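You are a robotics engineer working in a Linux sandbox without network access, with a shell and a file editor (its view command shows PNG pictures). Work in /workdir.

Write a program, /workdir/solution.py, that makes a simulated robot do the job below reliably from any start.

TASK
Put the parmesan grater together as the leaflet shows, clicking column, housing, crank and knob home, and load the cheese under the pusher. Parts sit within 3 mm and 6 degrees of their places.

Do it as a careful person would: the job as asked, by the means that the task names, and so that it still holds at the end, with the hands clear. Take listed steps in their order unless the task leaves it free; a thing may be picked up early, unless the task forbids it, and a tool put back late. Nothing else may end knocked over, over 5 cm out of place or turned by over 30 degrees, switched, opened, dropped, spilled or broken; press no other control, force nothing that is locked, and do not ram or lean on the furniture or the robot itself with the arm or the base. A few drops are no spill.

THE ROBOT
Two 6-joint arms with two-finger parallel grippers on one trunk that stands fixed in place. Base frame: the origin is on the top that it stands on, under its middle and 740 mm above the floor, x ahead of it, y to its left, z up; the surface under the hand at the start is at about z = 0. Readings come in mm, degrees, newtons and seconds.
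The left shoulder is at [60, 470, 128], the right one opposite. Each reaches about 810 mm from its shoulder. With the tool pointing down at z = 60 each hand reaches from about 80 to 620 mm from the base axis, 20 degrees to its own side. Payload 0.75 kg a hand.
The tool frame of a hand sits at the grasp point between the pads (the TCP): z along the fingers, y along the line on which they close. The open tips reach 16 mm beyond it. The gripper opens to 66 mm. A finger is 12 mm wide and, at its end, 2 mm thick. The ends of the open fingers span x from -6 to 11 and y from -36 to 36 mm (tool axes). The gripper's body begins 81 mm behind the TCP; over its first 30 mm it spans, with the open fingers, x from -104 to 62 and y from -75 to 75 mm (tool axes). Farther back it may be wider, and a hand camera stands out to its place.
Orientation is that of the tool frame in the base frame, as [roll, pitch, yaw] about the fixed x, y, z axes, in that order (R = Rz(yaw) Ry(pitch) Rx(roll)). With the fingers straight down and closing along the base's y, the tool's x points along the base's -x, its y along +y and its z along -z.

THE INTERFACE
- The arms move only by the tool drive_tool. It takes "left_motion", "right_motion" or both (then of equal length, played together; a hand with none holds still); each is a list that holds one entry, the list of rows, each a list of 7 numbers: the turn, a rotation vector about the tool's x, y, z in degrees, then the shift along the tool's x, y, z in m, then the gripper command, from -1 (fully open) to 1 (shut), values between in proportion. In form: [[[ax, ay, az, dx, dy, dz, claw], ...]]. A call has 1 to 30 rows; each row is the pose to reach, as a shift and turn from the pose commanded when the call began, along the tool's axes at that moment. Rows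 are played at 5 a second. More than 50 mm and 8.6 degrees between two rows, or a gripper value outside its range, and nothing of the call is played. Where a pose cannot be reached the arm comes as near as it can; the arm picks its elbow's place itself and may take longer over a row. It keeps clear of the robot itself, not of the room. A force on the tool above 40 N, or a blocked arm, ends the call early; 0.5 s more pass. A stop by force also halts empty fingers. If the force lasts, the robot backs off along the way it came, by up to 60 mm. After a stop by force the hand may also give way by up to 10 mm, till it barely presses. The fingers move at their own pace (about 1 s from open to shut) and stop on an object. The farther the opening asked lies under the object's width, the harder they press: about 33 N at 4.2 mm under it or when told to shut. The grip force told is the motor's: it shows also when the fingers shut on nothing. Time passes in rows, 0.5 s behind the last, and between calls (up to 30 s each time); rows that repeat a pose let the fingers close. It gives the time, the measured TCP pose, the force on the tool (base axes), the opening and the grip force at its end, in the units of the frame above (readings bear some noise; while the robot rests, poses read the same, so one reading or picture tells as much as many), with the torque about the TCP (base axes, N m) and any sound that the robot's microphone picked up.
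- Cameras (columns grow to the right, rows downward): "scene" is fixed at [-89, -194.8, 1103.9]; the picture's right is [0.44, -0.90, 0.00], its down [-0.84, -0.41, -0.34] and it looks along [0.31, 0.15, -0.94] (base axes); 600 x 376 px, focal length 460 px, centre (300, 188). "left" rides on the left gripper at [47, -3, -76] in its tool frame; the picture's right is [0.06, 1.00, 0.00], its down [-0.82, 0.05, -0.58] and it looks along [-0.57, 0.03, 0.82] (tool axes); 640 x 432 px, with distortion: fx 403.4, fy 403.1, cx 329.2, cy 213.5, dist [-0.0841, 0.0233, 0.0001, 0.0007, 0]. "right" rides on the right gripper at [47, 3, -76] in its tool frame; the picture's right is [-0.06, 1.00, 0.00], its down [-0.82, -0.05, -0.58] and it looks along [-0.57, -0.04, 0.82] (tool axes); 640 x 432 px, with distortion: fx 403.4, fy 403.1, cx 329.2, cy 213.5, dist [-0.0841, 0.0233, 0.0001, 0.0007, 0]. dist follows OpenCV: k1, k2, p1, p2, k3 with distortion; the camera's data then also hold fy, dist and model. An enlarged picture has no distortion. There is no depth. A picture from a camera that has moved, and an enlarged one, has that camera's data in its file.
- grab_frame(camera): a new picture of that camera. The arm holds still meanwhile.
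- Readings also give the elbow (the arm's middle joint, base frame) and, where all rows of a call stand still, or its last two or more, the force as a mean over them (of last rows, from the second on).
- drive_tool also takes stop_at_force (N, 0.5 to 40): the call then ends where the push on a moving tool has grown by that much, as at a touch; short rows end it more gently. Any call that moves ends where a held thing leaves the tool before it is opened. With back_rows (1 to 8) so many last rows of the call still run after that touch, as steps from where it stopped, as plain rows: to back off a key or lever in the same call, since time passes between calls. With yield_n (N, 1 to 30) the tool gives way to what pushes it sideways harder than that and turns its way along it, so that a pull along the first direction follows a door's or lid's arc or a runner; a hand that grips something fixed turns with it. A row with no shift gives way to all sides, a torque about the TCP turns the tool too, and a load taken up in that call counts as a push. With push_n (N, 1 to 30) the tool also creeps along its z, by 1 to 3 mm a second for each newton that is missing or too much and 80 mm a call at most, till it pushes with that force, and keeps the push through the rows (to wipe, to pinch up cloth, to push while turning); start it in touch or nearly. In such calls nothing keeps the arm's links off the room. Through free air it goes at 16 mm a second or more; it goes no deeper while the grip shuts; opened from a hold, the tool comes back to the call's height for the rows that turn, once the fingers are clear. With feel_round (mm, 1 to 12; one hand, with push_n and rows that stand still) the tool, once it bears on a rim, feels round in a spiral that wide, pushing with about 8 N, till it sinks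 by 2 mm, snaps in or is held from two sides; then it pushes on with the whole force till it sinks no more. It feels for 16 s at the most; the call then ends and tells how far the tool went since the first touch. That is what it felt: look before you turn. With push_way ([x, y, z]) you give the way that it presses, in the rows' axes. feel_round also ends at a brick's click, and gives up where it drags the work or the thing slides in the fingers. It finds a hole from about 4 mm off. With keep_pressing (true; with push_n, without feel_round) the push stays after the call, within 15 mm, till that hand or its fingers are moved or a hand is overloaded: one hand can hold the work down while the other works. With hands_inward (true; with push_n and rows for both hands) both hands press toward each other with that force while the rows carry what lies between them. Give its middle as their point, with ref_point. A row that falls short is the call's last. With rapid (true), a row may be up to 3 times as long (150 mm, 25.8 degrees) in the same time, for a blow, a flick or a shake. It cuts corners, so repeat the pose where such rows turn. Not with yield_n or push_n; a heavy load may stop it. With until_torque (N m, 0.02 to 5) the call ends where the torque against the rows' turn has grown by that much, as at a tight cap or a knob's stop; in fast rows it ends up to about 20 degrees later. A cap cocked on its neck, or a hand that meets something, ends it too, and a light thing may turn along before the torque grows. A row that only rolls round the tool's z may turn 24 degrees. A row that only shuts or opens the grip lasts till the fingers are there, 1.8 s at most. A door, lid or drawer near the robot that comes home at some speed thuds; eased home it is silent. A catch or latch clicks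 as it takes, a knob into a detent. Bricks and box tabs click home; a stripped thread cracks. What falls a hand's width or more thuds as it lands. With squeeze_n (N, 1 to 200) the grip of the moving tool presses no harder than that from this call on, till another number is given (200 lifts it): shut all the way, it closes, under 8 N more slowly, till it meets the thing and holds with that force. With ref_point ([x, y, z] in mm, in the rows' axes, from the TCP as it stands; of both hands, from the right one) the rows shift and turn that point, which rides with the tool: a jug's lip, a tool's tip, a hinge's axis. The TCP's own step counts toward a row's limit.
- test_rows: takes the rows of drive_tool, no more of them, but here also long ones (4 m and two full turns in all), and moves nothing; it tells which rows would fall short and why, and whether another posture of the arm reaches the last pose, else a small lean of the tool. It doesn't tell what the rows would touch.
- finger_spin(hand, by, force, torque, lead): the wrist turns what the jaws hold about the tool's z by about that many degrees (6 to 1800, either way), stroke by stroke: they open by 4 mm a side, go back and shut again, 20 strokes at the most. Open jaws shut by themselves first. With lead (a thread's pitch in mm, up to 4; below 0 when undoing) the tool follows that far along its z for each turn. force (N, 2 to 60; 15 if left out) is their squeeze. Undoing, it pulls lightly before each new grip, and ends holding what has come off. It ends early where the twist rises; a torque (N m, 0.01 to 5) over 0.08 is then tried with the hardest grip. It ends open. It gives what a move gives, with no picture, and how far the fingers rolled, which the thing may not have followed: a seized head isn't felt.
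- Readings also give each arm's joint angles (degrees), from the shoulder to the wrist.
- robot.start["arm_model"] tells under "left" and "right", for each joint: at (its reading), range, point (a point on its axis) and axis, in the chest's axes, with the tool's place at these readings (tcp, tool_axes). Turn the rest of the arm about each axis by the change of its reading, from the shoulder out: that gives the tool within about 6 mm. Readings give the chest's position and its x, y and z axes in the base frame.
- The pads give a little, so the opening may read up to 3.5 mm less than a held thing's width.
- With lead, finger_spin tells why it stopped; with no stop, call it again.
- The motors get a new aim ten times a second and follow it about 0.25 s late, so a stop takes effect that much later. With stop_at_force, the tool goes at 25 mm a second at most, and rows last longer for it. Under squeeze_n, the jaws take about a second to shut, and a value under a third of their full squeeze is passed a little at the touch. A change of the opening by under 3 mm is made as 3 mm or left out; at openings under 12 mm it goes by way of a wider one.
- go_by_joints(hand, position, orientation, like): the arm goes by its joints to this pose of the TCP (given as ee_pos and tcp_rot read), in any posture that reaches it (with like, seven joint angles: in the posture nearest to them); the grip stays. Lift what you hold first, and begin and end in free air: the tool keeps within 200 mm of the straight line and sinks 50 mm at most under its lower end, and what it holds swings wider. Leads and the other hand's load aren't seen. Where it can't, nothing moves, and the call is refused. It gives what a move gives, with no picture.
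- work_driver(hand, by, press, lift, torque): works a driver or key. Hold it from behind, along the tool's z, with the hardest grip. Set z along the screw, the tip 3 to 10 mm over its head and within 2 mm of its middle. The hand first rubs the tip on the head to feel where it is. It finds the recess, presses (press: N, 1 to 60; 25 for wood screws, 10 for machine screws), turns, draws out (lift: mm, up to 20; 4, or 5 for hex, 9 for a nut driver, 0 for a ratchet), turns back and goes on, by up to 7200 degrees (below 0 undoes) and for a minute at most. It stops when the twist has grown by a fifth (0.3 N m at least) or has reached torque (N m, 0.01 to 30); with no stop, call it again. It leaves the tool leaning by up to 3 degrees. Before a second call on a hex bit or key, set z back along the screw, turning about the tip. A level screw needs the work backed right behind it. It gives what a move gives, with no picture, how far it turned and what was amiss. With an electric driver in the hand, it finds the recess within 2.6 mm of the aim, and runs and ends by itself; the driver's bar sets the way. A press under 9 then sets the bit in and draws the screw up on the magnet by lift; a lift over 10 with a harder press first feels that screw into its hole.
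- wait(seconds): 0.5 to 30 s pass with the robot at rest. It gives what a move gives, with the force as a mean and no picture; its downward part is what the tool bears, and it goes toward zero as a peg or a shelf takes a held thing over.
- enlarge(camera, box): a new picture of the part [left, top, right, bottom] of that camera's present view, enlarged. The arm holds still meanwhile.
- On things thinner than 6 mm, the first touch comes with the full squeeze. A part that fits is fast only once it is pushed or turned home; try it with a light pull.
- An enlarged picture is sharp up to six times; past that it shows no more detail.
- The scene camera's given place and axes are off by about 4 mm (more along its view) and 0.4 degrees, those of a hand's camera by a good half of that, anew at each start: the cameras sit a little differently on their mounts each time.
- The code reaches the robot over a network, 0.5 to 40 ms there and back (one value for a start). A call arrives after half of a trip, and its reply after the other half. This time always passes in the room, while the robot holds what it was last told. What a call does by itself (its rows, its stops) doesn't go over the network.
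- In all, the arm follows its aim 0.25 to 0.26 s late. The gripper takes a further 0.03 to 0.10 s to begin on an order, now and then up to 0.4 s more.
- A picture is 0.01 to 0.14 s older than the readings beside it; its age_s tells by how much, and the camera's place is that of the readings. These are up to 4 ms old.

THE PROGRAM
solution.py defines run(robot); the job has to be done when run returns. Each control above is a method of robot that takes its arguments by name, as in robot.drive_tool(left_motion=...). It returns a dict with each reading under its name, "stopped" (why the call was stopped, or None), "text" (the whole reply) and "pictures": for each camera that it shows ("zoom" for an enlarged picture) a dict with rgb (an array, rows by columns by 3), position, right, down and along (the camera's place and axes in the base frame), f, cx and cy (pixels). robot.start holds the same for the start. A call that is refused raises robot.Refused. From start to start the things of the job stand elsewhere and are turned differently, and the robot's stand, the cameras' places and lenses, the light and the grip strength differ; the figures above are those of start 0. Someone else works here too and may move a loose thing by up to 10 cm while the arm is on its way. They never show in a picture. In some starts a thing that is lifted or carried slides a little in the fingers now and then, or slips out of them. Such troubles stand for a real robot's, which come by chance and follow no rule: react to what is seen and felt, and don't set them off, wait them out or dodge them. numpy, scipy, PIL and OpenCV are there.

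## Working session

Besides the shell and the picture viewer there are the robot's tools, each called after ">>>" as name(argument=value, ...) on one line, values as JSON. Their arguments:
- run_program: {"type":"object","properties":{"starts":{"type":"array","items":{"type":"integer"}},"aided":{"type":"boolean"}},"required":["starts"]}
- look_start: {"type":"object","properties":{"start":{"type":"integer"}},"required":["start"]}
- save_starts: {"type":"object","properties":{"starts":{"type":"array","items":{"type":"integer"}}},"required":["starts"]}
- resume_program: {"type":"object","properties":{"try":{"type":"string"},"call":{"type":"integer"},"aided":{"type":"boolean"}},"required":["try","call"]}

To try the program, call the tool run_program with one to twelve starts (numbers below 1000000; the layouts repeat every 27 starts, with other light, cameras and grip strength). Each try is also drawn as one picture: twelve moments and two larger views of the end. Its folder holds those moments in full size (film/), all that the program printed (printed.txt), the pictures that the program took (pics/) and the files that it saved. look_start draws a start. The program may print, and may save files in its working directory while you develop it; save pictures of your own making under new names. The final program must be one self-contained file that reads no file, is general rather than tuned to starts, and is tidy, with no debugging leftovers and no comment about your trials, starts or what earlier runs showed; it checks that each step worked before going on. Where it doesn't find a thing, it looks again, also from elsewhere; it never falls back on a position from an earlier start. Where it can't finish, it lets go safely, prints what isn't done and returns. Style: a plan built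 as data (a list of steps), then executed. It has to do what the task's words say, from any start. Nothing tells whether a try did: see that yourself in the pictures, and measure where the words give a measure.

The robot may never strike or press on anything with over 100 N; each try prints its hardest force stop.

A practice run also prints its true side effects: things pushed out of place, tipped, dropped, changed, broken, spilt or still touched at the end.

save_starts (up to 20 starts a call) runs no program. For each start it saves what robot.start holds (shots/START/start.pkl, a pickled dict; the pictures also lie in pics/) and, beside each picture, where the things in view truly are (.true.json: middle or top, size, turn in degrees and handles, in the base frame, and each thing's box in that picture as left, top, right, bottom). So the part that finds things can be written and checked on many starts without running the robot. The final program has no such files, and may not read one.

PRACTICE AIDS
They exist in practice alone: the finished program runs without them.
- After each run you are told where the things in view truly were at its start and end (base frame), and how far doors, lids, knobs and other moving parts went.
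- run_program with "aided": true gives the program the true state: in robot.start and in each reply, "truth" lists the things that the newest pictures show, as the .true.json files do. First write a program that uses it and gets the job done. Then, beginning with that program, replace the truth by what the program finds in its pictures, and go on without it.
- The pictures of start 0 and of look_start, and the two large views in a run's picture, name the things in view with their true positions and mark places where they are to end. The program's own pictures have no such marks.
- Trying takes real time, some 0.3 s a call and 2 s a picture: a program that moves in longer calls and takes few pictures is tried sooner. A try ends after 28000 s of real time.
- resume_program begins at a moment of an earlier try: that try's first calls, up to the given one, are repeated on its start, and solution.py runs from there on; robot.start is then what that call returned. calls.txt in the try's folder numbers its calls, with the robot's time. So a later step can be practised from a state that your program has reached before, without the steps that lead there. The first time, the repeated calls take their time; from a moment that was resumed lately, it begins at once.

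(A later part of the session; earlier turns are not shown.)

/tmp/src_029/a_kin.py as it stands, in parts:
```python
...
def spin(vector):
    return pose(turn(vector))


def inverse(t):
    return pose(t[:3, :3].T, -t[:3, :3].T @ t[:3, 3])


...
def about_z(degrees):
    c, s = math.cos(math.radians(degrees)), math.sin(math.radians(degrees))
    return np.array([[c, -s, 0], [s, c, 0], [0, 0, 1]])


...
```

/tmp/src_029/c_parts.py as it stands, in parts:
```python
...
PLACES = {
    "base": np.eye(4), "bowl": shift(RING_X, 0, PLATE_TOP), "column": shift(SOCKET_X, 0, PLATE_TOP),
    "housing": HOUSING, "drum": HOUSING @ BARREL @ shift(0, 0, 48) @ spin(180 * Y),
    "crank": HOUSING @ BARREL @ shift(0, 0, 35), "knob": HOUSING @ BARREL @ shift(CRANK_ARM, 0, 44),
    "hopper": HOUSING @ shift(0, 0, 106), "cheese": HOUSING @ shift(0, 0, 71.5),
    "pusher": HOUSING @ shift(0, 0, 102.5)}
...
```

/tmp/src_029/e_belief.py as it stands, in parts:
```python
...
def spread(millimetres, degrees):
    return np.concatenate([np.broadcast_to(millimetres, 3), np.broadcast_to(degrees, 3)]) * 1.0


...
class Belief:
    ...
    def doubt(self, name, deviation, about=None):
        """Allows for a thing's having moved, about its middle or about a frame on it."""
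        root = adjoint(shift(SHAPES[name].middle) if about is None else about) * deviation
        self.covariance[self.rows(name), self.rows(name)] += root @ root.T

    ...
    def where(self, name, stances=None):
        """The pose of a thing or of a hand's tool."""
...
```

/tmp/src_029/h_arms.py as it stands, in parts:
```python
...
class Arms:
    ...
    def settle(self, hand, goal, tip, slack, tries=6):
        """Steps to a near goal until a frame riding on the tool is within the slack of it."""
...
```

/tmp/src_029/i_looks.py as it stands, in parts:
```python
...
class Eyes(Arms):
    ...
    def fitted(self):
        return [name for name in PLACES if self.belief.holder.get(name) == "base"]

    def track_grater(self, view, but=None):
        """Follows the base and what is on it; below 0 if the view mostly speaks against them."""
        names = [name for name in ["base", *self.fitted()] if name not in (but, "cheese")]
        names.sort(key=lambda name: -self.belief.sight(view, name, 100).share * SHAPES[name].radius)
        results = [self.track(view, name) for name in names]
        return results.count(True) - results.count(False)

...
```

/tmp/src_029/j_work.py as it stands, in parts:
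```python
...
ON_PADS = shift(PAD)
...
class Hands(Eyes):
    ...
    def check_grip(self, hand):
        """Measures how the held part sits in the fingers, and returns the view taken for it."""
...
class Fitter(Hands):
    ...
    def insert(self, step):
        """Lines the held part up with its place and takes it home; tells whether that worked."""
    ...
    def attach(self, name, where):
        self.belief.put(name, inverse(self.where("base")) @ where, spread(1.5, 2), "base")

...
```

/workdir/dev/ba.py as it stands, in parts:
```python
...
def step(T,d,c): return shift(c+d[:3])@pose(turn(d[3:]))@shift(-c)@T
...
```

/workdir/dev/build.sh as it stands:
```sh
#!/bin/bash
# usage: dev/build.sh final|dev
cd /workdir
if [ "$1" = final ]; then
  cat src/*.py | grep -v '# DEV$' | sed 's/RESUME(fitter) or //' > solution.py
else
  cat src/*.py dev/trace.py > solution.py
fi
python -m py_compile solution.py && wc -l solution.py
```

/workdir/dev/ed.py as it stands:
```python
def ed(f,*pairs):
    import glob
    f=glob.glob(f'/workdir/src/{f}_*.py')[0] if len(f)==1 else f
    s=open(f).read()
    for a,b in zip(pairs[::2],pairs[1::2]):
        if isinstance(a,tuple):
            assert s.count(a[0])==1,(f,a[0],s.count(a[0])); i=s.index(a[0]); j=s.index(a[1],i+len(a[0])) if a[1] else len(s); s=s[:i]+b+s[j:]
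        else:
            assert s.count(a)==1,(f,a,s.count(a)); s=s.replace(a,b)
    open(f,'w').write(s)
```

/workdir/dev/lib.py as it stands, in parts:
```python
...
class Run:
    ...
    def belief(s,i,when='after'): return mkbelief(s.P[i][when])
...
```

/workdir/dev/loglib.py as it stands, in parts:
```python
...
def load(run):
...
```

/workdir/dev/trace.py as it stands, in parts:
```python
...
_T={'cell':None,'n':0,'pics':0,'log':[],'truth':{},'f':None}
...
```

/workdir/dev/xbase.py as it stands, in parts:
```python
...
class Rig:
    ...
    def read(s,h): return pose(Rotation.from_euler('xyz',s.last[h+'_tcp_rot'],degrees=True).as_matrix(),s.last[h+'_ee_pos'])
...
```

View /workdir/pics/m.png

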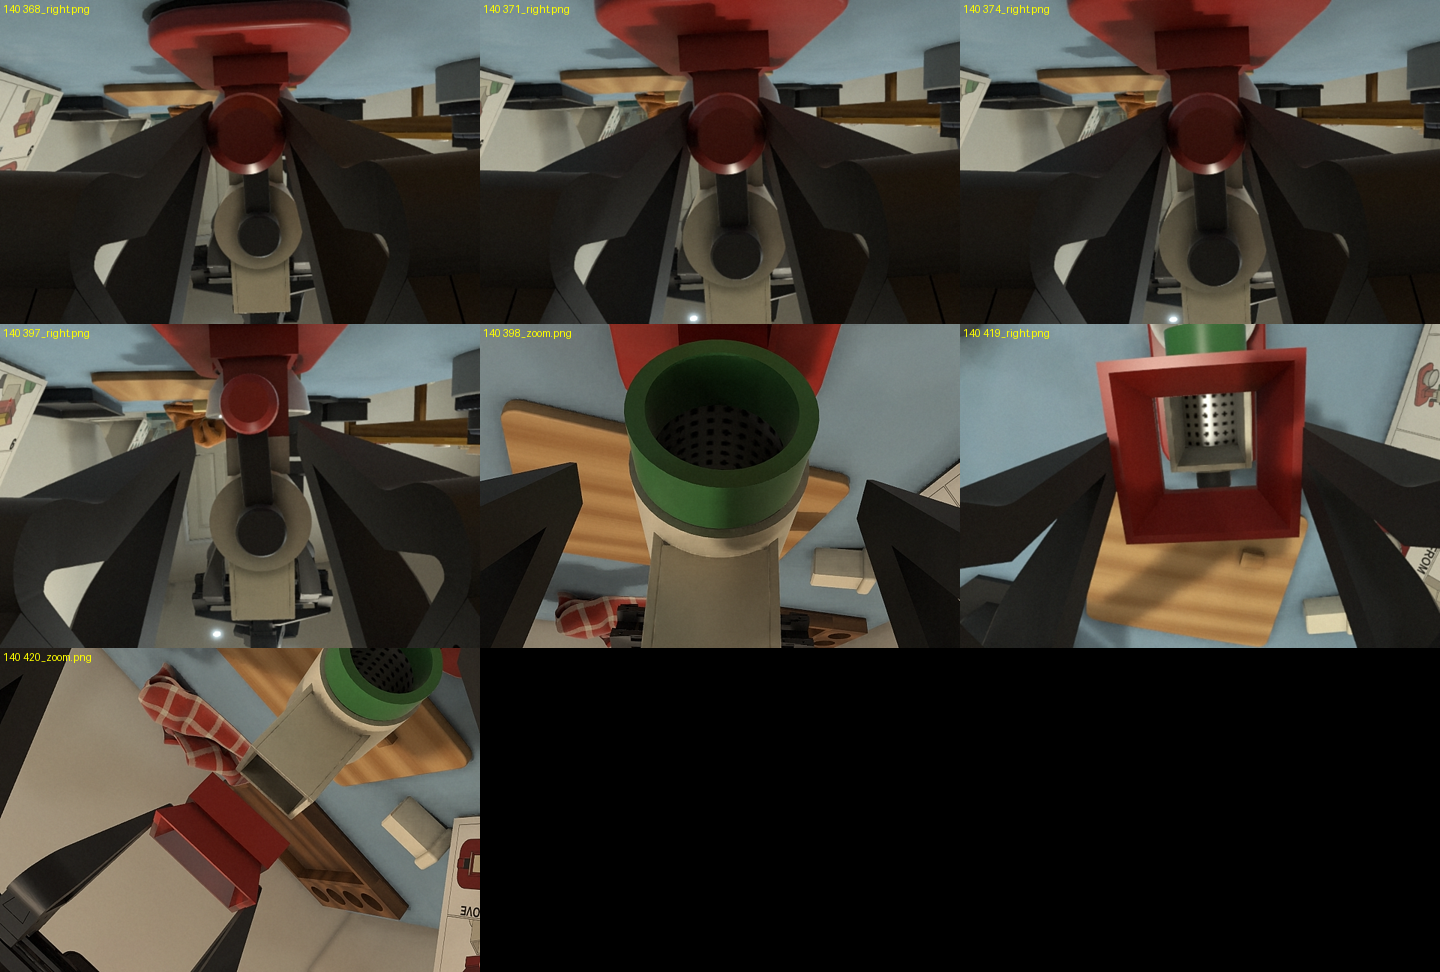

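```bash
cd /workdir; cat dev/trace.py; grep -n "def track(" -A22 src/i_looks.py | cut -d- -f2-; grep -n "def snap" -A28 src/*.py | cut -d- -f3-; grep -n "def tracked_in" -A22 src/*.py | cut -d- -f3-; grep -n "^SLIPS" -A3 src/*.py;  grep -n "def joint_step" -A22 src/*.py | cut -d- -f3-;  grep -n "def stride" -A22 src/*.py | cut -d- -f3-
```

```text
# ---- development trace (not part of the solution)
import pickle as _pk, time as _tm, sys as _sy, traceback as _tb
np.set_printoptions(precision=2,suppress=True,linewidth=200,legacy='1.25')
_T={'cell':None,'n':0,'pics':0,'log':[],'truth':{},'f':None}
_TRUE={'grater base':'base','grater column':'column','grater housing':'housing','grating drum':'drum','grater hopper':'hopper','cheese pusher':'pusher','parmesan chunk':'cheese','grater crank':'crank','grater knob':'knob','cheese bowl':'bowl','wide parts board':'wide board','small parts board':'small board','leaflet':'leaflet'}
def LOG(*a):
    if _T['f'] is None: _T['f']=open('trace.txt','w')
    c=_T['cell']; print('%d p%d %.0fs'%(_T['n'],_T['pics']-1,c.reading['time'] if c else 0),*[round(float(x),2) if isinstance(x,(float,np.floating)) else x for x in a],file=_T['f'],flush=True)
def _snapb(b): return (dict(b.mean),dict(b.holder),b.covariance.copy())
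def _stack(): return '>'.join(f.name for f in _tb.extract_stack()[:-1] if f.filename.endswith('solution.py') and f.name[0] not in '_<' and f.name!='run')
class _Robot:
    def __init__(s,r):
        s.r=r; s.start=r.start; s.Refused=r.Refused
        if r.start['time']>1: s.start={**r.start,**{k:v for k,v in _pk.load(open('/workdir/runs/%s/start.pkl'%open('/workdir/dev/resume.txt').read().split()[0],'rb')).items() if k in('pictures','arm_model')}}
        _pk.dump(s.start,open('start.pkl','wb'))
    def __getattr__(s,name):
        def _call(**kw):
            _sg.setitimer(_sg.ITIMER_VIRTUAL,240)
            e=dict(name=name,kw=kw,stack=_stack(),cpu=_tm.process_time())
            try: r=getattr(s.r,name)(**kw)
            except s.Refused as x: LOG('REFUSED',name,x); raise
            _T['n']+=1; e.update(n=_T['n'],r={k:v for k,v in r.items() if k!='pictures'},pics={c:{k:v for k,v in p.items() if k!='rgb'} for c,p in r['pictures'].items()})
            _T['pics']+=len(r['pictures']); _T['log'].append(e)
            for t in r.get('truth',[]): _T['truth'][_TRUE.get(t['name'])]=t
            extra=[l for l in r['text'].split('\n') if not l.startswith(('time','left','right','chest'))]
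            if extra and 'time' in r: LOG('TEXT',' | '.join(extra)[:300])
            return r
        return _call
def _wrap(cls,name,after):
    f=getattr(cls,name)
    def _w(s,*a,**k):
        _T['cell']=s; r=f(s,*a,**k); after(s,r,*a,**k); return r
    setattr(cls,name,_w)
def _err(s,n):
    t=_T['truth']
    if n in t and 'base' in t and n in s.belief.holder and 'base' in s.belief.holder: return s.middle(n)-t[n]['centre']-(n!='base')*(s.middle('base')-t['base']['centre'])
    return ''
def _a_snap(s,v,*a,**k):
    v.entry=_T['log'][-1]; v.no=_T['pics']-1; v.entry.update(stances={h:tuple(x) for h,x in v.stances.items()},before=_snapb(s.belief)); v.entry['after']=v.entry['before']
def _a_track(s,r,v,n):
    v.entry['after']=_snapb(s.belief)
    if r is not None and n not in LANDMARKS[1:]: LOG('track p%d'%v.no,v.hand,n,r,np.array([*s.belief.support(v,n),s.belief.tint(v,n)]),_err(s,n))
def _a_find(s,r,n,views,*a,**k):
    b=_snapb(s.belief)
    for v in views: v.entry['after']=b
    LOG('find',n,r,[v.no for v in views],*((s.middle(n).round(),'up',s.where(n)[2,:3],_err(s,n)) if n in s.belief.holder else ()))
_wrap(Eyes,'snap',_a_snap); _wrap(Eyes,'track',_a_track); _wrap(Eyes,'find',_a_find)
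_wrap(Arms,'settle',lambda s,r,h,g,tip,*a,**k:LOG('settle',h,s.miss(h,g,tip),'lag',(s.lag[h]-LAG).mean(0)))
def GRIP(s,v,n,pads,res):
    v.entry['after']=_snapb(s.belief); d=inverse(ON_PADS)@s.belief.mean[n]@pads
    LOG('track p%d'%v.no,v.hand,n,True,'HELD',np.array([r[0] for r in res]),'slip',d[:3,3],turn_vector(d),_err(s,n))
def SAVE(w,step):
    _T['skip']=None; LOG('STEP',step.part)
    _pk.dump(dict({k:v for k,v in w.__dict__.items() if k not in ('robot','reading','belief','lenses','views','serial','stances','openings')},b=_snapb(w.belief),st={h:tuple(x) for h,x in w.stances.items()},t=w.reading['time']),open('state_%s.pkl'%step.part,'wb'))
def RESUME(w):
    if w.reading['time']<1: return False
    run,part=open('/workdir/dev/resume.txt').read().split()
    if part[0]=='+':
        names=list(STEPS)[:list(STEPS).index(part[1:])]; f=w.find
        w.belief.put('base',shift(271,95,0)@spin(-87*Z),spread([10,10,.1],[.03,.03,3]))
        for m in names: w.belief.put(m,PLACES[m],spread(1,1),'base'); w.done.add(m)
        def _f(n,*a,**k): return 0 if n in names else f(n,*a,**k)
        w.find=_f; w.persist(); del w.find; return True
    s=_pk.load(open(f'/workdir/runs/{run}/state_{part}.pkl','rb'))
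    w.belief.mean,w.belief.holder,w.belief.covariance=s.pop('b'); w.stances={h:Stance(*x) for h,x in s.pop('st').items()}; w.__dict__.update(s); w.serial=itertools.count(100000); _T['skip']=part; return True
import os as _os
_R=np.random.default_rng(); _DROP=set()
if _os.path.exists('/workdir/dev/drops.txt'): _DROP={l.split()[0] for l in open('/workdir/dev/drops.txt') if _R.uniform()<float(l.split()[1])}
_bring=Fitter.bring
def _drop(s,step):
    if step.part not in _DROP: return _bring(s,step)
    _DROP.discard(step.part); h=s.hand; room=s.room(h); T=s.where(h); way=(s.place(step)[:3,3]-T[:3,3])*[1,1,0]
    for _ in range(300):
        G=pose(about_z(_R.uniform(-30,30))@turn(_R.uniform(0,60)*about_z(_R.uniform(0,360))@X*(step.part not in('bowl','drum')))@T[:3,:3],T[:3,3]+way*max(0,_R.uniform(-.3,.6))+_R.uniform(-10,30)*Z)
        (q,),c=room.strain([G])
        if c<2.5 and room.clearance(q,OPEN)>15 and crowding(h,q)>CROWDED: s.travel(h,q); break
    LOG('DROP',step.part,s.middle(step.part).round()); print('test drop',step.part)
    s.set_jaws(h,OPEN); s.slide(h,shift(30*Z)@s.where(h)); s.set_jaws(h,0.0); raise Mishap('dropped for the test')
Fitter.bring=_drop
import signal as _sg
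_LIMIT=5400
def _die(*a): _sg.signal(_sg.SIGALRM,_sg.SIG_DFL); _sg.alarm(60); raise KeyboardInterrupt('watchdog')
_run=run
def run(robot):
    _sg.signal(_sg.SIGALRM,_die); _sg.signal(_sg.SIGVTALRM,_die); _sg.alarm(_LIMIT); _sg.setitimer(_sg.ITIMER_VIRTUAL,240)
    try: _run(_Robot(robot))
    finally:
        c=_T['cell']; LOG('cpu',_tm.process_time())
        _pk.dump(_T['log'],open('log.pkl','wb')); _pk.dump(dict(gains=c.gains,mounts=c.mounts,clutter=c.clutter,belief=_snapb(c.belief),stances={h:tuple(x) for h,x in c.stances.items()}),open('cell.pkl','wb'))
58:    def track(self, view, name):
        seen, self.belief = tracked_in(self.belief, view, name)
        return seen

    def take_bearings(self, view):
        """Places a view by the large things that it shows."""
        known = [name for name in LANDMARKS[:3] if name in self.belief.holder]
        for name in sorted(known, key=lambda name: -self.belief.sight(view, name, 100).share):
            self.track(view, name)

    def go_to_view(self, hand, targets, distances, elevations, worth):
        """Takes a camera to the best clear place from which it sees one of the targets."""
        room, now, options = self.room(hand), self.stances[hand].q, []
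        mount, failures = self.belief.mean[hand, "mount"], itertools.count()
        for _ in range(1500):
            target = targets[RANDOM.integers(len(targets))]
            toward = about_z(RANDOM.uniform(0, 360)) @ about_y(-RANDOM.uniform(*elevations)) @ X
            camera = frame(-toward, RANDOM.normal(size=3),
                           target + RANDOM.uniform(*distances) * toward) @ spin(5 * X)
            (q,), strain = room.strain([camera @ inverse(mount)])
            if strain < 2.5 and abs(q[3]) < 100:
                cost = 0.1 * strain + joint_travel(q, now) / 2500 - worth(camera, q)
                options.append((cost, q, camera[:3, 3], target))
src/i_looks.py:41:    def snap(self, hand, point=None, reach=0.0):
        """A new view; enlarged, if a point is given, to so many mm round it."""
        if point is None:
            picture = self.robot.grab_frame(camera=hand)["pictures"][hand]
        else:
            lens = self.lenses[hand]
            seen = apply(inverse(self.where(hand) @ self.belief.mean[hand, "mount"]), point)
            size = np.array(lens.free.shape[::-1])
            half = size * np.clip(reach * lens.f / max(seen[2], 1) / size[1], 0.12, 0.5)
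            centre = np.clip(lens.pixels(seen), half, size - half)
            box = np.round(np.r_[centre - half, centre + half]).astype(int).tolist()
            picture = self.robot.enlarge(camera=hand, box=box)["pictures"]["zoom"]
        return self.view_of(picture, hand)

    def middle(self, name):
        return apply(self.where(name), SHAPES[name].middle)

    def track(self, view, name):
        seen, self.belief = tracked_in(self.belief, view, name)
        return seen

    def take_bearings(self, view):
        """Places a view by the large things that it shows."""
        known = [name for name in LANDMARKS[:3] if name in self.belief.holder]
        for name in sorted(known, key=lambda name: -self.belief.sight(view, name, 100).share):
            self.track(view, name)

    def go_to_view(self, hand, targets, distances, elevations, worth):
        """Takes a camera to the best clear place from which it sees one of the targets."""
src/f_search.py:208:def tracked_in(belief, view, name, least=0.45):
    """Whether a view shows a thing about where it is believed (None: out of sight), and the
    belief that has learnt from it."""
    sight = belief.sight(view, name, 200)
    if sight.share < (0.15 if name in LANDMARKS else 0.08) or len(sight.points) < 10:
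        return None, belief
    trial = belief.copy()
    trial.fit([(view, name)], trial.seek(view, name))
    colour = max(ramp(trial.tint(view, name), 0.1, 0.6), 0.65 if belief.holder[name] else 0)
    if trial.support(view, name)[0] * colour < least:
        return False, belief
    return True, trial


def peg_vote(belief, view):
    """How much of the wide board's peg a view shows where it is believed to be."""
    sight = belief.sight(view, "wide board", 2000)
    peg, poses = sight.points[:, 2] > 13, sight.relative[None]
    cells = view.spots(poses, sight.points[peg].T)
    foreign = np.max([view.colour(name) for name in ("pale", "red", "black")], 0)
    on_wood = cv2.dilate(foreign, np.ones((7, 7))).ravel()[cells] < 90
    return float(np.sum(view.edge_match(poses, cells, sight.across[peg].T, 2) * on_wood))

src/j_work.py:8:SLIPS = [spread([1.2, 0.6, 1.2], [1, 2, 1]), spread([5, 1, 5], [4, 14, 4]),
src/j_work.py-9-         spread([7, 2.5, 7], [8, 35, 8])]
src/j_work.py-10-# A put-down between two grips: how poor it is, the hold to take and the tool's pose to let go in.
src/j_work.py-11-Regrip = namedtuple("Regrip", "cost hold tool")
src/h_arms.py:233:    def joint_step(self, hand, goal, tip, slack, least):
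        """The joints' step to a goal. The wrist makes up for steps too small for the others."""
        q = self.stances[hand].q
        tool, whole = tool_pose(hand, q), self.joints(hand, goal) - q
        to_tip = adjoint(inverse(tool @ tip) @ shift(tool[:3, 3]))
        moves = to_tip @ jacobian(hand, q) / slack[:, None]
        for smallest in (least, 0.06):
            arm = whole[:3] * (np.abs(whole[:3]) > smallest)
            rest = moves[:, :3] @ (whole[:3] - arm)
            wrist = np.linalg.lstsq(moves[:, 3:], rest, rcond=None)[0]
            if np.all(np.abs(rest - moves[:, 3:] @ wrist) < 0.7):
                break
        return np.r_[arm, whole[3:] + wrist]

    def stride(self, hand, step, count, push=0.0):
        """Commands for a short step of the joints; those that are not to turn keep theirs."""
        q, before = self.stances[hand].q, self.push[hand]
        aim = np.where(np.abs(step) > 0.02, self.command(hand, q + step, step),
                       self.aim[hand] - before)
        self.push[hand] = push + np.zeros(6)
        return list(np.linspace(aim - step + before, aim + push, count + 1)[1:])

    def learn_lag(self, hand, meant, step):
src/h_arms.py:247:    def stride(self, hand, step, count, push=0.0):
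        """Commands for a short step of the joints; those that are not to turn keep theirs."""
        q, before = self.stances[hand].q, self.push[hand]
        aim = np.where(np.abs(step) > 0.02, self.command(hand, q + step, step),
                       self.aim[hand] - before)
        self.push[hand] = push + np.zeros(6)
        return list(np.linspace(aim - step + before, aim + push, count + 1)[1:])

    def learn_lag(self, hand, meant, step):
        error = 0.7 * (meant - self.stances[hand].q) * (np.abs(step) > 0.02)
        share = np.where(LAG * step > 0, 1, [0.4, 0.3, 0.4, 1, 1, 1])
        self.lag[hand] = np.clip(self.lag[hand] + share * error, LAG - 0.6, LAG + 0.6)

    def nudge(self, hand, goal, tip, slack):
        """Takes one step to a near goal."""
        q, step = self.stances[hand].q, self.joint_step(hand, goal, tip, slack, 0.5)
        self.drive({hand: self.stride(hand, step, 2 + int(joint_travel(q, q + step) / 18))})
        self.learn_lag(hand, q + step, step)

    def settle(self, hand, goal, tip, slack, tries=6):
        """Steps to a near goal until a frame riding on the tool is within the slack of it."""
        for _ in range(tries):
            if np.all(np.abs(self.miss(hand, goal, tip)) < slack):
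```

```bash
cd /workdir; for r in runs/028_* runs/022_*; do echo == $r; grep -A7 "plumb" $r/printed.txt | cut -c1-170 | head -9; done 2>/dev/null | head -90
```

```text
== runs/028_start78
== runs/028_start79
== runs/028_start80
== runs/028_start81
== runs/028_start82
== runs/028_start83
== runs/028_start84
== runs/028_start85
== runs/022_start108
== runs/022_start109
== runs/022_start110
== runs/022_start111
== runs/022_start112
== runs/022_start113
== runs/022_start114
== runs/022_start115
== runs/022_start116
```

```bash
cd /workdir; for r in runs/028_* ; do echo == $r; grep -A22 "plumb" $r/trace.txt | grep -v TEXT | grep "plumb\|settle\|right knob\|right crank\|sits" | cut -c1-150 | head -6; done 2>/dev/null | head -70
```

```text
== runs/028_start78
594 p148 832s plumb 0.71
594 p148 832s settle right [-0.18 -0.37  0.58  0.64 -0.04  0.17] lag [ 0.05 -0.12 -0.02  0.34  0.01 -0.15]
598 p149 837s track p149 right crank True [0.79 0.47 0.93] [ 0.46 -1.62 -0.49]
598 p149 837s track p149 right knob True [0.92 1.   0.94] [ 0.97 -0.4  -0.43]
599 p150 837s sits knob 0.36 -0.6 0.44
608 p153 858s settle right [-0.92  0.42 -0.27  0.23 -0.02 -0.06] lag [ 0.   -0.1   0.12  0.09 -0.12 -0.16]
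== runs/028_start79
499 p132 779s plumb 1.36
500 p132 780s settle right [ 0.41 -0.28 -0.43 -0.09  0.17  0.12] lag [-0.02  0.05 -0.14  0.15 -0.34 -0.32]
504 p133 784s track p133 right crank True [0.8  0.42 0.88] [ 0.29 -0.9  -0.2 ]
504 p133 784s track p133 right knob True [0.91 1.   0.99] [-0.06 -0.46 -0.23]
505 p134 784s sits knob 0.16 -0.54 0.39
== runs/028_start80
508 p139 854s plumb -0.57
508 p139 854s settle right [ 0.01  0.54 -0.01 -0.39  0.   -0.36] lag [ 0.14  0.01 -0.23 -0.04  0.18  0.44]
512 p140 858s track p140 right crank True [0.87 0.22 0.33] [-0.73 -1.04  0.09]
512 p140 858s track p140 right knob True [0.86 1.   1.  ] [ 0.58 -0.75  0.86]
513 p141 858s sits knob 0.93 0.4 0.39
522 p144 885s settle right [ 1.08  0.48 -0.38  0.05 -0.07  0.  ] lag [ 0.   -0.13  0.17  0.05 -0.08 -0.03]
== runs/028_start81
464 p132 727s plumb 2.56
465 p132 728s settle right [ 0.07  0.03  0.35 -0.65 -0.11  0.09] lag [-0.01 -0.09  0.08  0.07 -0.19  0.12]
469 p133 732s track p133 right crank True [0.83 0.54 0.98] [-0.32 -2.68 -1.24]
469 p133 732s track p133 right knob True [0.81 1.   0.99] [ 0.56 -1.45 -0.1 ]
470 p134 732s sits knob 0.97 1.11 0.14
479 p137 752s settle right [ 0.88  0.89 -0.24 -0.35 -0.44 -0.28] lag [-0.   -0.04  0.06 -0.05  0.11 -0.21]
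== runs/028_start82
683 p186 1265s plumb 1.08
684 p186 1266s settle right [ 0.04  0.06 -0.23  0.04 -0.09  0.1 ] lag [ 0.14 -0.08 -0.08  0.13  0.02  0.02]
688 p187 1270s track p187 right crank True [0.79 0.4  0.88] [-0.42 -0.41  0.1 ]
688 p187 1270s track p187 right knob True [0.92 1.   0.99] [-0.03 -0.02 -0.24]
689 p188 1270s sits knob 0.67 -0.2 0.72
700 p191 1306s settle right [ 0.05  0.26  0.22 -0.03 -0.16  0.2 ] lag [-0.05 -0.02  0.05  0.12 -0.07 -0.01]
== runs/028_start83
== runs/028_start84
== runs/028_start85
```

```bash
cd /workdir; cat > /tmp/e.py <<'EOF'
import sys
sys.path.insert(0,'/workdir/dev')
from ed import ed
ed('j', '''        """Swings the crank by its knob until it hangs straight down."""
        axle = self.where("base") @ PLACES["crank"]
        down, aside, _ = (inverse(axle) @ self.where("knob"))[:3, 3]
        swing = axle @ spin(-math.degrees(math.atan2(aside, down)) * Z) @ inverse(axle)
        LOG("plumb", aside)  # DEV
        self.settle(self.hand, swing @ self.where(self.hand), ON_PADS, spread(0.8, 1.5), tries=3)
        self.attach("crank", swing @ self.where("crank"))
''', '''        """Swings the crank by its knob until it is seen to hang straight down."""
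        hand = self.hand
        self.belief.doubt("base", spread([1, 1, 0], [0, 0, 0.5]))
        for _ in range(4):
            self.belief.doubt("crank", spread(0.7, [1, 1, 3]), np.eye(4))
            self.track_grater(self.check_grip(hand))
            axle = self.where("base") @ PLACES["crank"]
            down, aside, _ = (inverse(axle) @ self.where("knob"))[:3, 3]
            LOG("plumb", aside, TRUE_ASIDE())  # DEV
            if abs(aside) < 1:
                break
            swing = axle @ spin(-math.degrees(math.atan2(aside, down)) * Z) @ inverse(axle)
            self.settle(hand, swing @ self.where(hand), ON_PADS, spread(0.7, 1.5), tries=3)
            self.attach("crank", swing @ self.where("crank"))
''', '''        LOG("sits", step.part, aside, height, angle)  # DEV
''', '''        LOG("sits", step.part, aside, height, angle)  # DEV
        if "knob" in self.fitted(): LOG("plumb after", (inverse(self.where("base") @ PLACES["crank"]) @ self.where("knob"))[1, 3], TRUE_ASIDE())  # DEV
''')
EOF
python /tmp/e.py; python - <<'EOF'
import pickle
l=pickle.load(open('/workdir/runs/028_start78/log.pkl','rb'))
for e in l[::-1]:
    if e['r'].get('truth'):
        for t in e['r']['truth']:
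            if t['name'] in('grater base','grater knob'): print(t)
        break
EOF
```

```text
{'name': 'grater base', 'centre': [321.0, -25.0, 19.0], 'size': [230.0, 120.0, 38.0], 'yaw': -87.0, 'tilt': 0, 'foot_top_z': [0.0, 38.0]}
{'name': 'grater knob', 'centre': [326.0, -127.0, 70.0], 'size': [25.0, 25.0, 33.0], 'yaw': -177.0, 'tilt': 90, 'foot_top_z': [53.0, 87.0]}
```

```bash
cd /workdir; python - <<'EOF'
s=open('/workdir/dev/trace.py').read()
s=s.replace("def _a_snap(","""def TRUE_ASIDE():
    t=_T['truth']
    if not all(n in t for n in('knob','base','housing')): return ''
    return float((about_z(-t['base']['yaw'])@np.subtract(t['knob']['centre'],t['housing']['centre']))[1])
def _a_snap(""",1)
open('/workdir/dev/trace.py','w').write(s)
EOF
dev/build.sh dev; ls dev/drops.txt
```

```text
2655 solution.py
ls: cannot access 'dev/drops.txt': No such file or directory
```

>>> run_program(starts=[137,139,140,135], aided=true)

```text
start 137: the program crashed; ended at 154 s after 89 calls; force stops 0; side effects: none; picture: runs/030_start137/film.png
truly, at the start (base frame, mm): grater base middle [324.0, -12.0, 19.0], turned -90.0 degrees; cheese bowl middle [387.0, 224.0, 35.0], turned -92.0 degrees; grating drum middle [224.0, 252.0, 46.0], turned -74.0 degrees; grater hopper middle [447.0, -329.0, 28.0], turned -15.0 degrees; parmesan chunk middle [415.0, 305.0, 28.0], turned 65.0 degrees; cheese pusher middle [315.0, -306.0, 45.0], turned 174.0 degrees; grater column middle [136.0, -344.0, 41.0], turned 4.0 degrees; grater housing middle [371.0, -203.0, 71.0], turned -99.0 degrees; grater crank middle [217.0, -286.0, 26.0], turned -15.0 degrees; grater knob middle [437.0, -200.0, 29.0], turned -72.0 degrees; wide parts board middle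 [320.0, -283.0, 12.0], turned -87.0 degrees; small parts board middle [316.0, 252.0, 13.0], turned -92.0 degrees; leaflet middle [600.0, -51.0, 133.0], turned -94.0 degrees; roasting pan middle [550.0, 375.0, 12.0], turned -90.0 degrees
truly, at the end (base frame, mm): grater base middle [324.0, -12.0, 19.0], turned -90.0 degrees; cheese bowl middle [323.0, 32.0, 41.0], turned -6.0 degrees; grating drum middle [224.0, 252.0, 46.0], turned -64.0 degrees; grater hopper middle [447.0, -329.0, 28.0], turned -15.0 degrees; parmesan chunk middle [415.0, 305.0, 28.0], turned 65.0 degrees; cheese pusher middle [315.0, -306.0, 45.0], turned 174.0 degrees; grater column middle [136.0, -344.0, 41.0], turned 4.0 degrees; grater housing middle [371.0, -203.0, 71.0], turned -99.0 degrees; grater crank middle [217.0, -286.0, 26.0], turned -15.0 degrees; grater knob middle [437.0, -200.0, 29.0], turned -72.0 degrees; leaflet middle [600.0, -51.0, 133.0], turned -94.0 degrees; small parts board middle [316.0, 252.0, 13.0], turned -92.0 degrees; wide parts board middle [320.0, -283.0, 12.0], turned -87.0 degrees; roasting pan middle [550.0, 375.0, 12.0], turned -90.0 degrees
Traceback (most recent call last):
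  File "solution.py", line 2652, in run
    try: _run(_Robot(robot))
         ~~~~^^^^^^^^^^^^^^^
  File "solution.py", line 2557, in run
    SAVE(fitter, step)  # DEV
    ~~~~^^^^^^^^^^^^^^
  File "solution.py", line 2620, in SAVE
    _pk.dump(dict({k:v for k,v in w.__dict__.items() if k not in ('robot','reading','belief','lenses','views','serial','stances','openings')},b=_snapb(w.belief),st={h:tuple(x) for h,x in w.stances.items()},t=w.reading['time']),open('state_%s.pkl'%step.part,'wb'))
    ~~~~~~~~^^^^^^^^^^^^^^^^^^^^^^^^^^^^^^^^^^^^^^^^^^^^^^^^^^^^^^^^^^^^^^^^^^^^^^^^^^^^^^^^^^^^^^^^^^^^^^^^^^^^^^^^^^^^^^^^^^^^^^^^^^^^^^^^^^^^^^^^^^^^^^^^^^^^^^^^^^^^^^^^^^^^^^^^^^^^^^^^^^^^^^^^^^^^^^^^^^^^^^^^^^^^^^^^^^^^^^^^^^^^^^^^^^^^^^^^^^^^^^^^^^^^^^^^^^^
_pickle.PicklingError: Can't pickle <class '<run_path>.Grasp'>: import of module '<run_path>' failed

start 139: the program crashed; ended at 158 s after 87 calls; force stops 0; side effects: none; picture: runs/030_start139/film.png
truly, at the start (base frame, mm): grater base middle [327.0, 62.0, 19.0], turned -91.0 degrees; cheese bowl middle [392.0, 305.0, 35.0], turned -90.0 degrees; grating drum middle [228.0, 326.0, 46.0], turned -69.0 degrees; grater hopper middle [348.0, -253.0, 28.0], turned 1.0 degrees; parmesan chunk middle [335.0, 469.0, 16.0], turned -109.0 degrees; cheese pusher middle [329.0, -99.0, 45.0], turned -85.0 degrees; grater column middle [112.0, -255.0, 15.0], turned -165.0 degrees; grater housing middle [440.0, -110.0, 71.0], turned -14.0 degrees; grater crank middle [207.0, -295.0, 26.0], turned -115.0 degrees; grater knob middle [165.0, -78.0, 12.0], turned -97.0 degrees; wide parts board middle [320.0, -190.0, 12.0], turned -90.0 degrees; small parts board middle [320.0, 330.0, 13.0], turned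 -90.0 degrees; leaflet middle [594.0, 82.0, 133.0], turned -90.0 degrees
truly, at the end (base frame, mm): grater base middle [327.0, 62.0, 19.0], turned -91.0 degrees; cheese bowl middle [329.0, 106.0, 41.0], turned -127.0 degrees; grating drum middle [228.0, 326.0, 46.0], turned -63.0 degrees; grater hopper middle [348.0, -253.0, 28.0], turned 1.0 degrees; parmesan chunk middle [335.0, 469.0, 16.0], turned -109.0 degrees; cheese pusher middle [329.0, -99.0, 45.0], turned -85.0 degrees; grater column middle [112.0, -255.0, 15.0], turned -165.0 degrees; grater housing middle [440.0, -110.0, 71.0], turned -14.0 degrees; grater crank middle [207.0, -295.0, 26.0], turned -115.0 degrees; grater knob middle [165.0, -78.0, 12.0], turned -97.0 degrees; wide parts board middle [320.0, -190.0, 12.0], turned -90.0 degrees; leaflet middle [594.0, 82.0, 133.0], turned -90.0 degrees; small parts board middle [320.0, 330.0, 13.0], turned -90.0 degrees
Traceback (most recent call last):
  File "solution.py", line 2652, in run
    try: _run(_Robot(robot))
         ~~~~^^^^^^^^^^^^^^^
  File "solution.py", line 2557, in run
    SAVE(fitter, step)  # DEV
    ~~~~^^^^^^^^^^^^^^
  File "solution.py", line 2620, in SAVE
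    _pk.dump(dict({k:v for k,v in w.__dict__.items() if k not in ('robot','reading','belief','lenses','views','serial','stances','openings')},b=_snapb(w.belief),st={h:tuple(x) for h,x in w.stances.items()},t=w.reading['time']),open('state_%s.pkl'%step.part,'wb'))
    ~~~~~~~~^^^^^^^^^^^^^^^^^^^^^^^^^^^^^^^^^^^^^^^^^^^^^^^^^^^^^^^^^^^^^^^^^^^^^^^^^^^^^^^^^^^^^^^^^^^^^^^^^^^^^^^^^^^^^^^^^^^^^^^^^^^^^^^^^^^^^^^^^^^^^^^^^^^^^^^^^^^^^^^^^^^^^^^^^^^^^^^^^^^^^^^^^^^^^^^^^^^^^^^^^^^^^^^^^^^^^^^^^^^^^^^^^^^^^^^^^^^^^^^^^^^^^^^^^^^
_pickle.PicklingError: Can't pickle <class '<run_path>.Grasp'>: import of module '<run_path>' failed

start 140: the program crashed; ended at 156 s after 89 calls; force stops 0; side effects: none; picture: runs/030_start140/film.png
truly, at the start (base frame, mm): grater base middle [296.0, -25.0, 19.0], turned -76.0 degrees; cheese bowl middle [392.0, 205.0, 35.0], turned -90.0 degrees; grating drum middle [228.0, 226.0, 46.0], turned -70.0 degrees; grater hopper middle [420.0, -418.0, 23.0], turned -96.0 degrees; parmesan chunk middle [305.0, 366.0, 16.0], turned -135.0 degrees; cheese pusher middle [522.0, -313.0, 19.0], turned 111.0 degrees; grater column middle [138.0, -351.0, 41.0], turned -66.0 degrees; grater housing middle [307.0, -236.0, 71.0], turned -102.0 degrees; grater crank middle [194.0, -252.0, 26.0], turned 102.0 degrees; grater knob middle [270.0, -369.0, 29.0], turned -94.0 degrees; small parts board middle [320.0, 230.0, 13.0], turned -90.0 degrees; wide parts board middle [320.0, -290.0, 12.0], turned -90.0 degrees; leaflet middle [610.0, -52.0, 133.0], turned -89.0 degrees; roasting pan middle [550.0, 375.0, 12.0], turned -90.0 degrees
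truly, at the end (base frame, mm): grater base middle [296.0, -25.0, 19.0], turned -76.0 degrees; cheese bowl middle [285.0, 18.0, 41.0], turned -111.0 degrees; grating drum middle [228.0, 226.0, 46.0], turned -64.0 degrees; grater hopper middle [420.0, -418.0, 23.0], turned -96.0 degrees; parmesan chunk middle [305.0, 366.0, 16.0], turned -135.0 degrees; cheese pusher middle [522.0, -313.0, 19.0], turned 111.0 degrees; grater column middle [138.0, -351.0, 41.0], turned -66.0 degrees; grater housing middle [307.0, -236.0, 71.0], turned -102.0 degrees; grater crank middle [194.0, -252.0, 26.0], turned 102.0 degrees; grater knob middle [270.0, -369.0, 29.0], turned -94.0 degrees; wide parts board middle [320.0, -290.0, 12.0], turned -90.0 degrees; small parts board middle [320.0, 230.0, 13.0], turned -90.0 degrees; leaflet middle [610.0, -52.0, 133.0], turned -89.0 degrees
Traceback (most recent call last):
  File "solution.py", line 2652, in run
    try: _run(_Robot(robot))
         ~~~~^^^^^^^^^^^^^^^
  File "solution.py", line 2557, in run
    SAVE(fitter, step)  # DEV
    ~~~~^^^^^^^^^^^^^^
  File "solution.py", line 2620, in SAVE
    _pk.dump(dict({k:v for k,v in w.__dict__.items() if k not in ('robot','reading','belief','lenses','views','serial','stances','openings')},b=_snapb(w.belief),st={h:tuple(x) for h,x in w.stances.items()},t=w.reading['time']),open('state_%s.pkl'%step.part,'wb'))
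    ~~~~~~~~^^^^^^^^^^^^^^^^^^^^^^^^^^^^^^^^^^^^^^^^^^^^^^^^^^^^^^^^^^^^^^^^^^^^^^^^^^^^^^^^^^^^^^^^^^^^^^^^^^^^^^^^^^^^^^^^^^^^^^^^^^^^^^^^^^^^^^^^^^^^^^^^^^^^^^^^^^^^^^^^^^^^^^^^^^^^^^^^^^^^^^^^^^^^^^^^^^^^^^^^^^^^^^^^^^^^^^^^^^^^^^^^^^^^^^^^^^^^^^^^^^^^^^^^^^^
_pickle.PicklingError: Can't pickle <class '<run_path>.Grasp'>: import of module '<run_path>' failed

start 135: the program crashed; ended at 176 s after 90 calls; force stops 0; side effects: none; picture: runs/030_start135/film.png
truly, at the start (base frame, mm): grater base middle [341.0, -35.0, 19.0], turned -86.0 degrees; cheese bowl middle [371.0, 247.0, 35.0], turned -81.0 degrees; grating drum middle [206.0, 243.0, 46.0], turned -64.0 degrees; grater hopper middle [455.0, -412.0, 24.0], turned 76.0 degrees; parmesan chunk middle [345.0, 341.0, 28.0], turned -147.0 degrees; cheese pusher middle [299.0, -361.0, 45.0], turned -85.0 degrees; grater column middle [228.0, -266.0, 53.0], turned -172.0 degrees; grater housing middle [349.0, -221.0, 71.0], turned 58.0 degrees; grater crank middle [225.0, -393.0, 26.0], turned 135.0 degrees; grater knob middle [344.0, -317.0, 29.0], turned 9.0 degrees; small parts board middle [296.0, 261.0, 13.0], turned -81.0 degrees; leaflet middle [606.0, -32.0, 133.0], turned -90.0 degrees; wide parts board middle [336.0, -295.0, 12.0], turned -86.0 degrees; roasting pan middle [550.0, 375.0, 12.0], turned -90.0 degrees
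truly, at the end (base frame, mm): grater base middle [341.0, -35.0, 19.0], turned -86.0 degrees; cheese bowl middle [337.0, 8.0, 41.0], turned -166.0 degrees; grating drum middle [206.0, 243.0, 46.0], turned -53.0 degrees; grater hopper middle [455.0, -412.0, 24.0], turned 76.0 degrees; parmesan chunk middle [345.0, 341.0, 28.0], turned -147.0 degrees; cheese pusher middle [299.0, -361.0, 45.0], turned -85.0 degrees; grater column middle [228.0, -266.0, 53.0], turned -172.0 degrees; grater housing middle [349.0, -221.0, 71.0], turned 58.0 degrees; grater crank middle [225.0, -393.0, 26.0], turned 135.0 degrees; grater knob middle [344.0, -317.0, 29.0], turned 9.0 degrees; leaflet middle [606.0, -32.0, 133.0], turned -90.0 degrees; wide parts board middle [336.0, -295.0, 12.0], turned -86.0 degrees; small parts board middle [296.0, 261.0, 13.0], turned -81.0 degrees
Traceback (most recent call last):
  File "solution.py", line 2652, in run
    try: _run(_Robot(robot))
         ~~~~^^^^^^^^^^^^^^^
  File "solution.py", line 2557, in run
    SAVE(fitter, step)  # DEV
    ~~~~^^^^^^^^^^^^^^
  File "solution.py", line 2620, in SAVE
    _pk.dump(dict({k:v for k,v in w.__dict__.items() if k not in ('robot','reading','belief','lenses','views','serial','stances','openings')},b=_snapb(w.belief),st={h:tuple(x) for h,x in w.stances.items()},t=w.reading['time']),open('state_%s.pkl'%step.part,'wb'))
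    ~~~~~~~~^^^^^^^^^^^^^^^^^^^^^^^^^^^^^^^^^^^^^^^^^^^^^^^^^^^^^^^^^^^^^^^^^^^^^^^^^^^^^^^^^^^^^^^^^^^^^^^^^^^^^^^^^^^^^^^^^^^^^^^^^^^^^^^^^^^^^^^^^^^^^^^^^^^^^^^^^^^^^^^^^^^^^^^^^^^^^^^^^^^^^^^^^^^^^^^^^^^^^^^^^^^^^^^^^^^^^^^^^^^^^^^^^^^^^^^^^^^^^^^^^^^^^^^^^^^
_pickle.PicklingError: Can't pickle <class '<run_path>.Grasp'>: import of module '<run_path>' failed
```

```bash
cd /workdir; sed -i "s/if k not in ('robot','reading'/if k not in ('tried','robot','reading'/" dev/trace.py; grep -c "'tried'" dev/trace.py; dev/build.sh dev; grep -n "^def about_z" -A3 solution.py; grep -n "def fitted" -A3 solution.py; grep -n "def doubt" -A14 solution.py
```

```text
1
2655 solution.py
105:def about_z(degrees):
106-    c, s = math.cos(math.radians(degrees)), math.sin(math.radians(degrees))
107-    return np.array([[c, -s, 0], [s, c, 0], [0, 0, 1]])
108-
1955:    def fitted(self):
1956-        return [name for name in PLACES if self.belief.holder.get(name) == "base"]
1957-
1958-    def track_grater(self, view, but=None):
661:    def doubt(self, name, deviation, about=None):
662-        """Allows for a thing's having moved, about its middle or about a frame on it."""
663-        root = adjoint(shift(SHAPES[name].middle) if about is None else about) * deviation
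664-        self.covariance[self.rows(name), self.rows(name)] += root @ root.T
665-
666-    def add_play(self, key, earlier, kept):
667-        self.add(key, kept * self.mean[earlier], np.zeros(6))
668-        self.covariance[-6:] = kept * self.covariance[self.rows(earlier)]
669-        self.covariance[:, -6:] = kept * self.covariance[:, self.rows(earlier)]
670-        self.covariance[-6:, -6:] += np.diag(JOINT_PLAY ** 2 * (1 - kept ** 2))
671-
672-    def stand(self, hand):
673-        return self.mean[hand, "stand"] @ shift(-shoulder(hand))
674-
675-    def where(self, name, stances=None):
```

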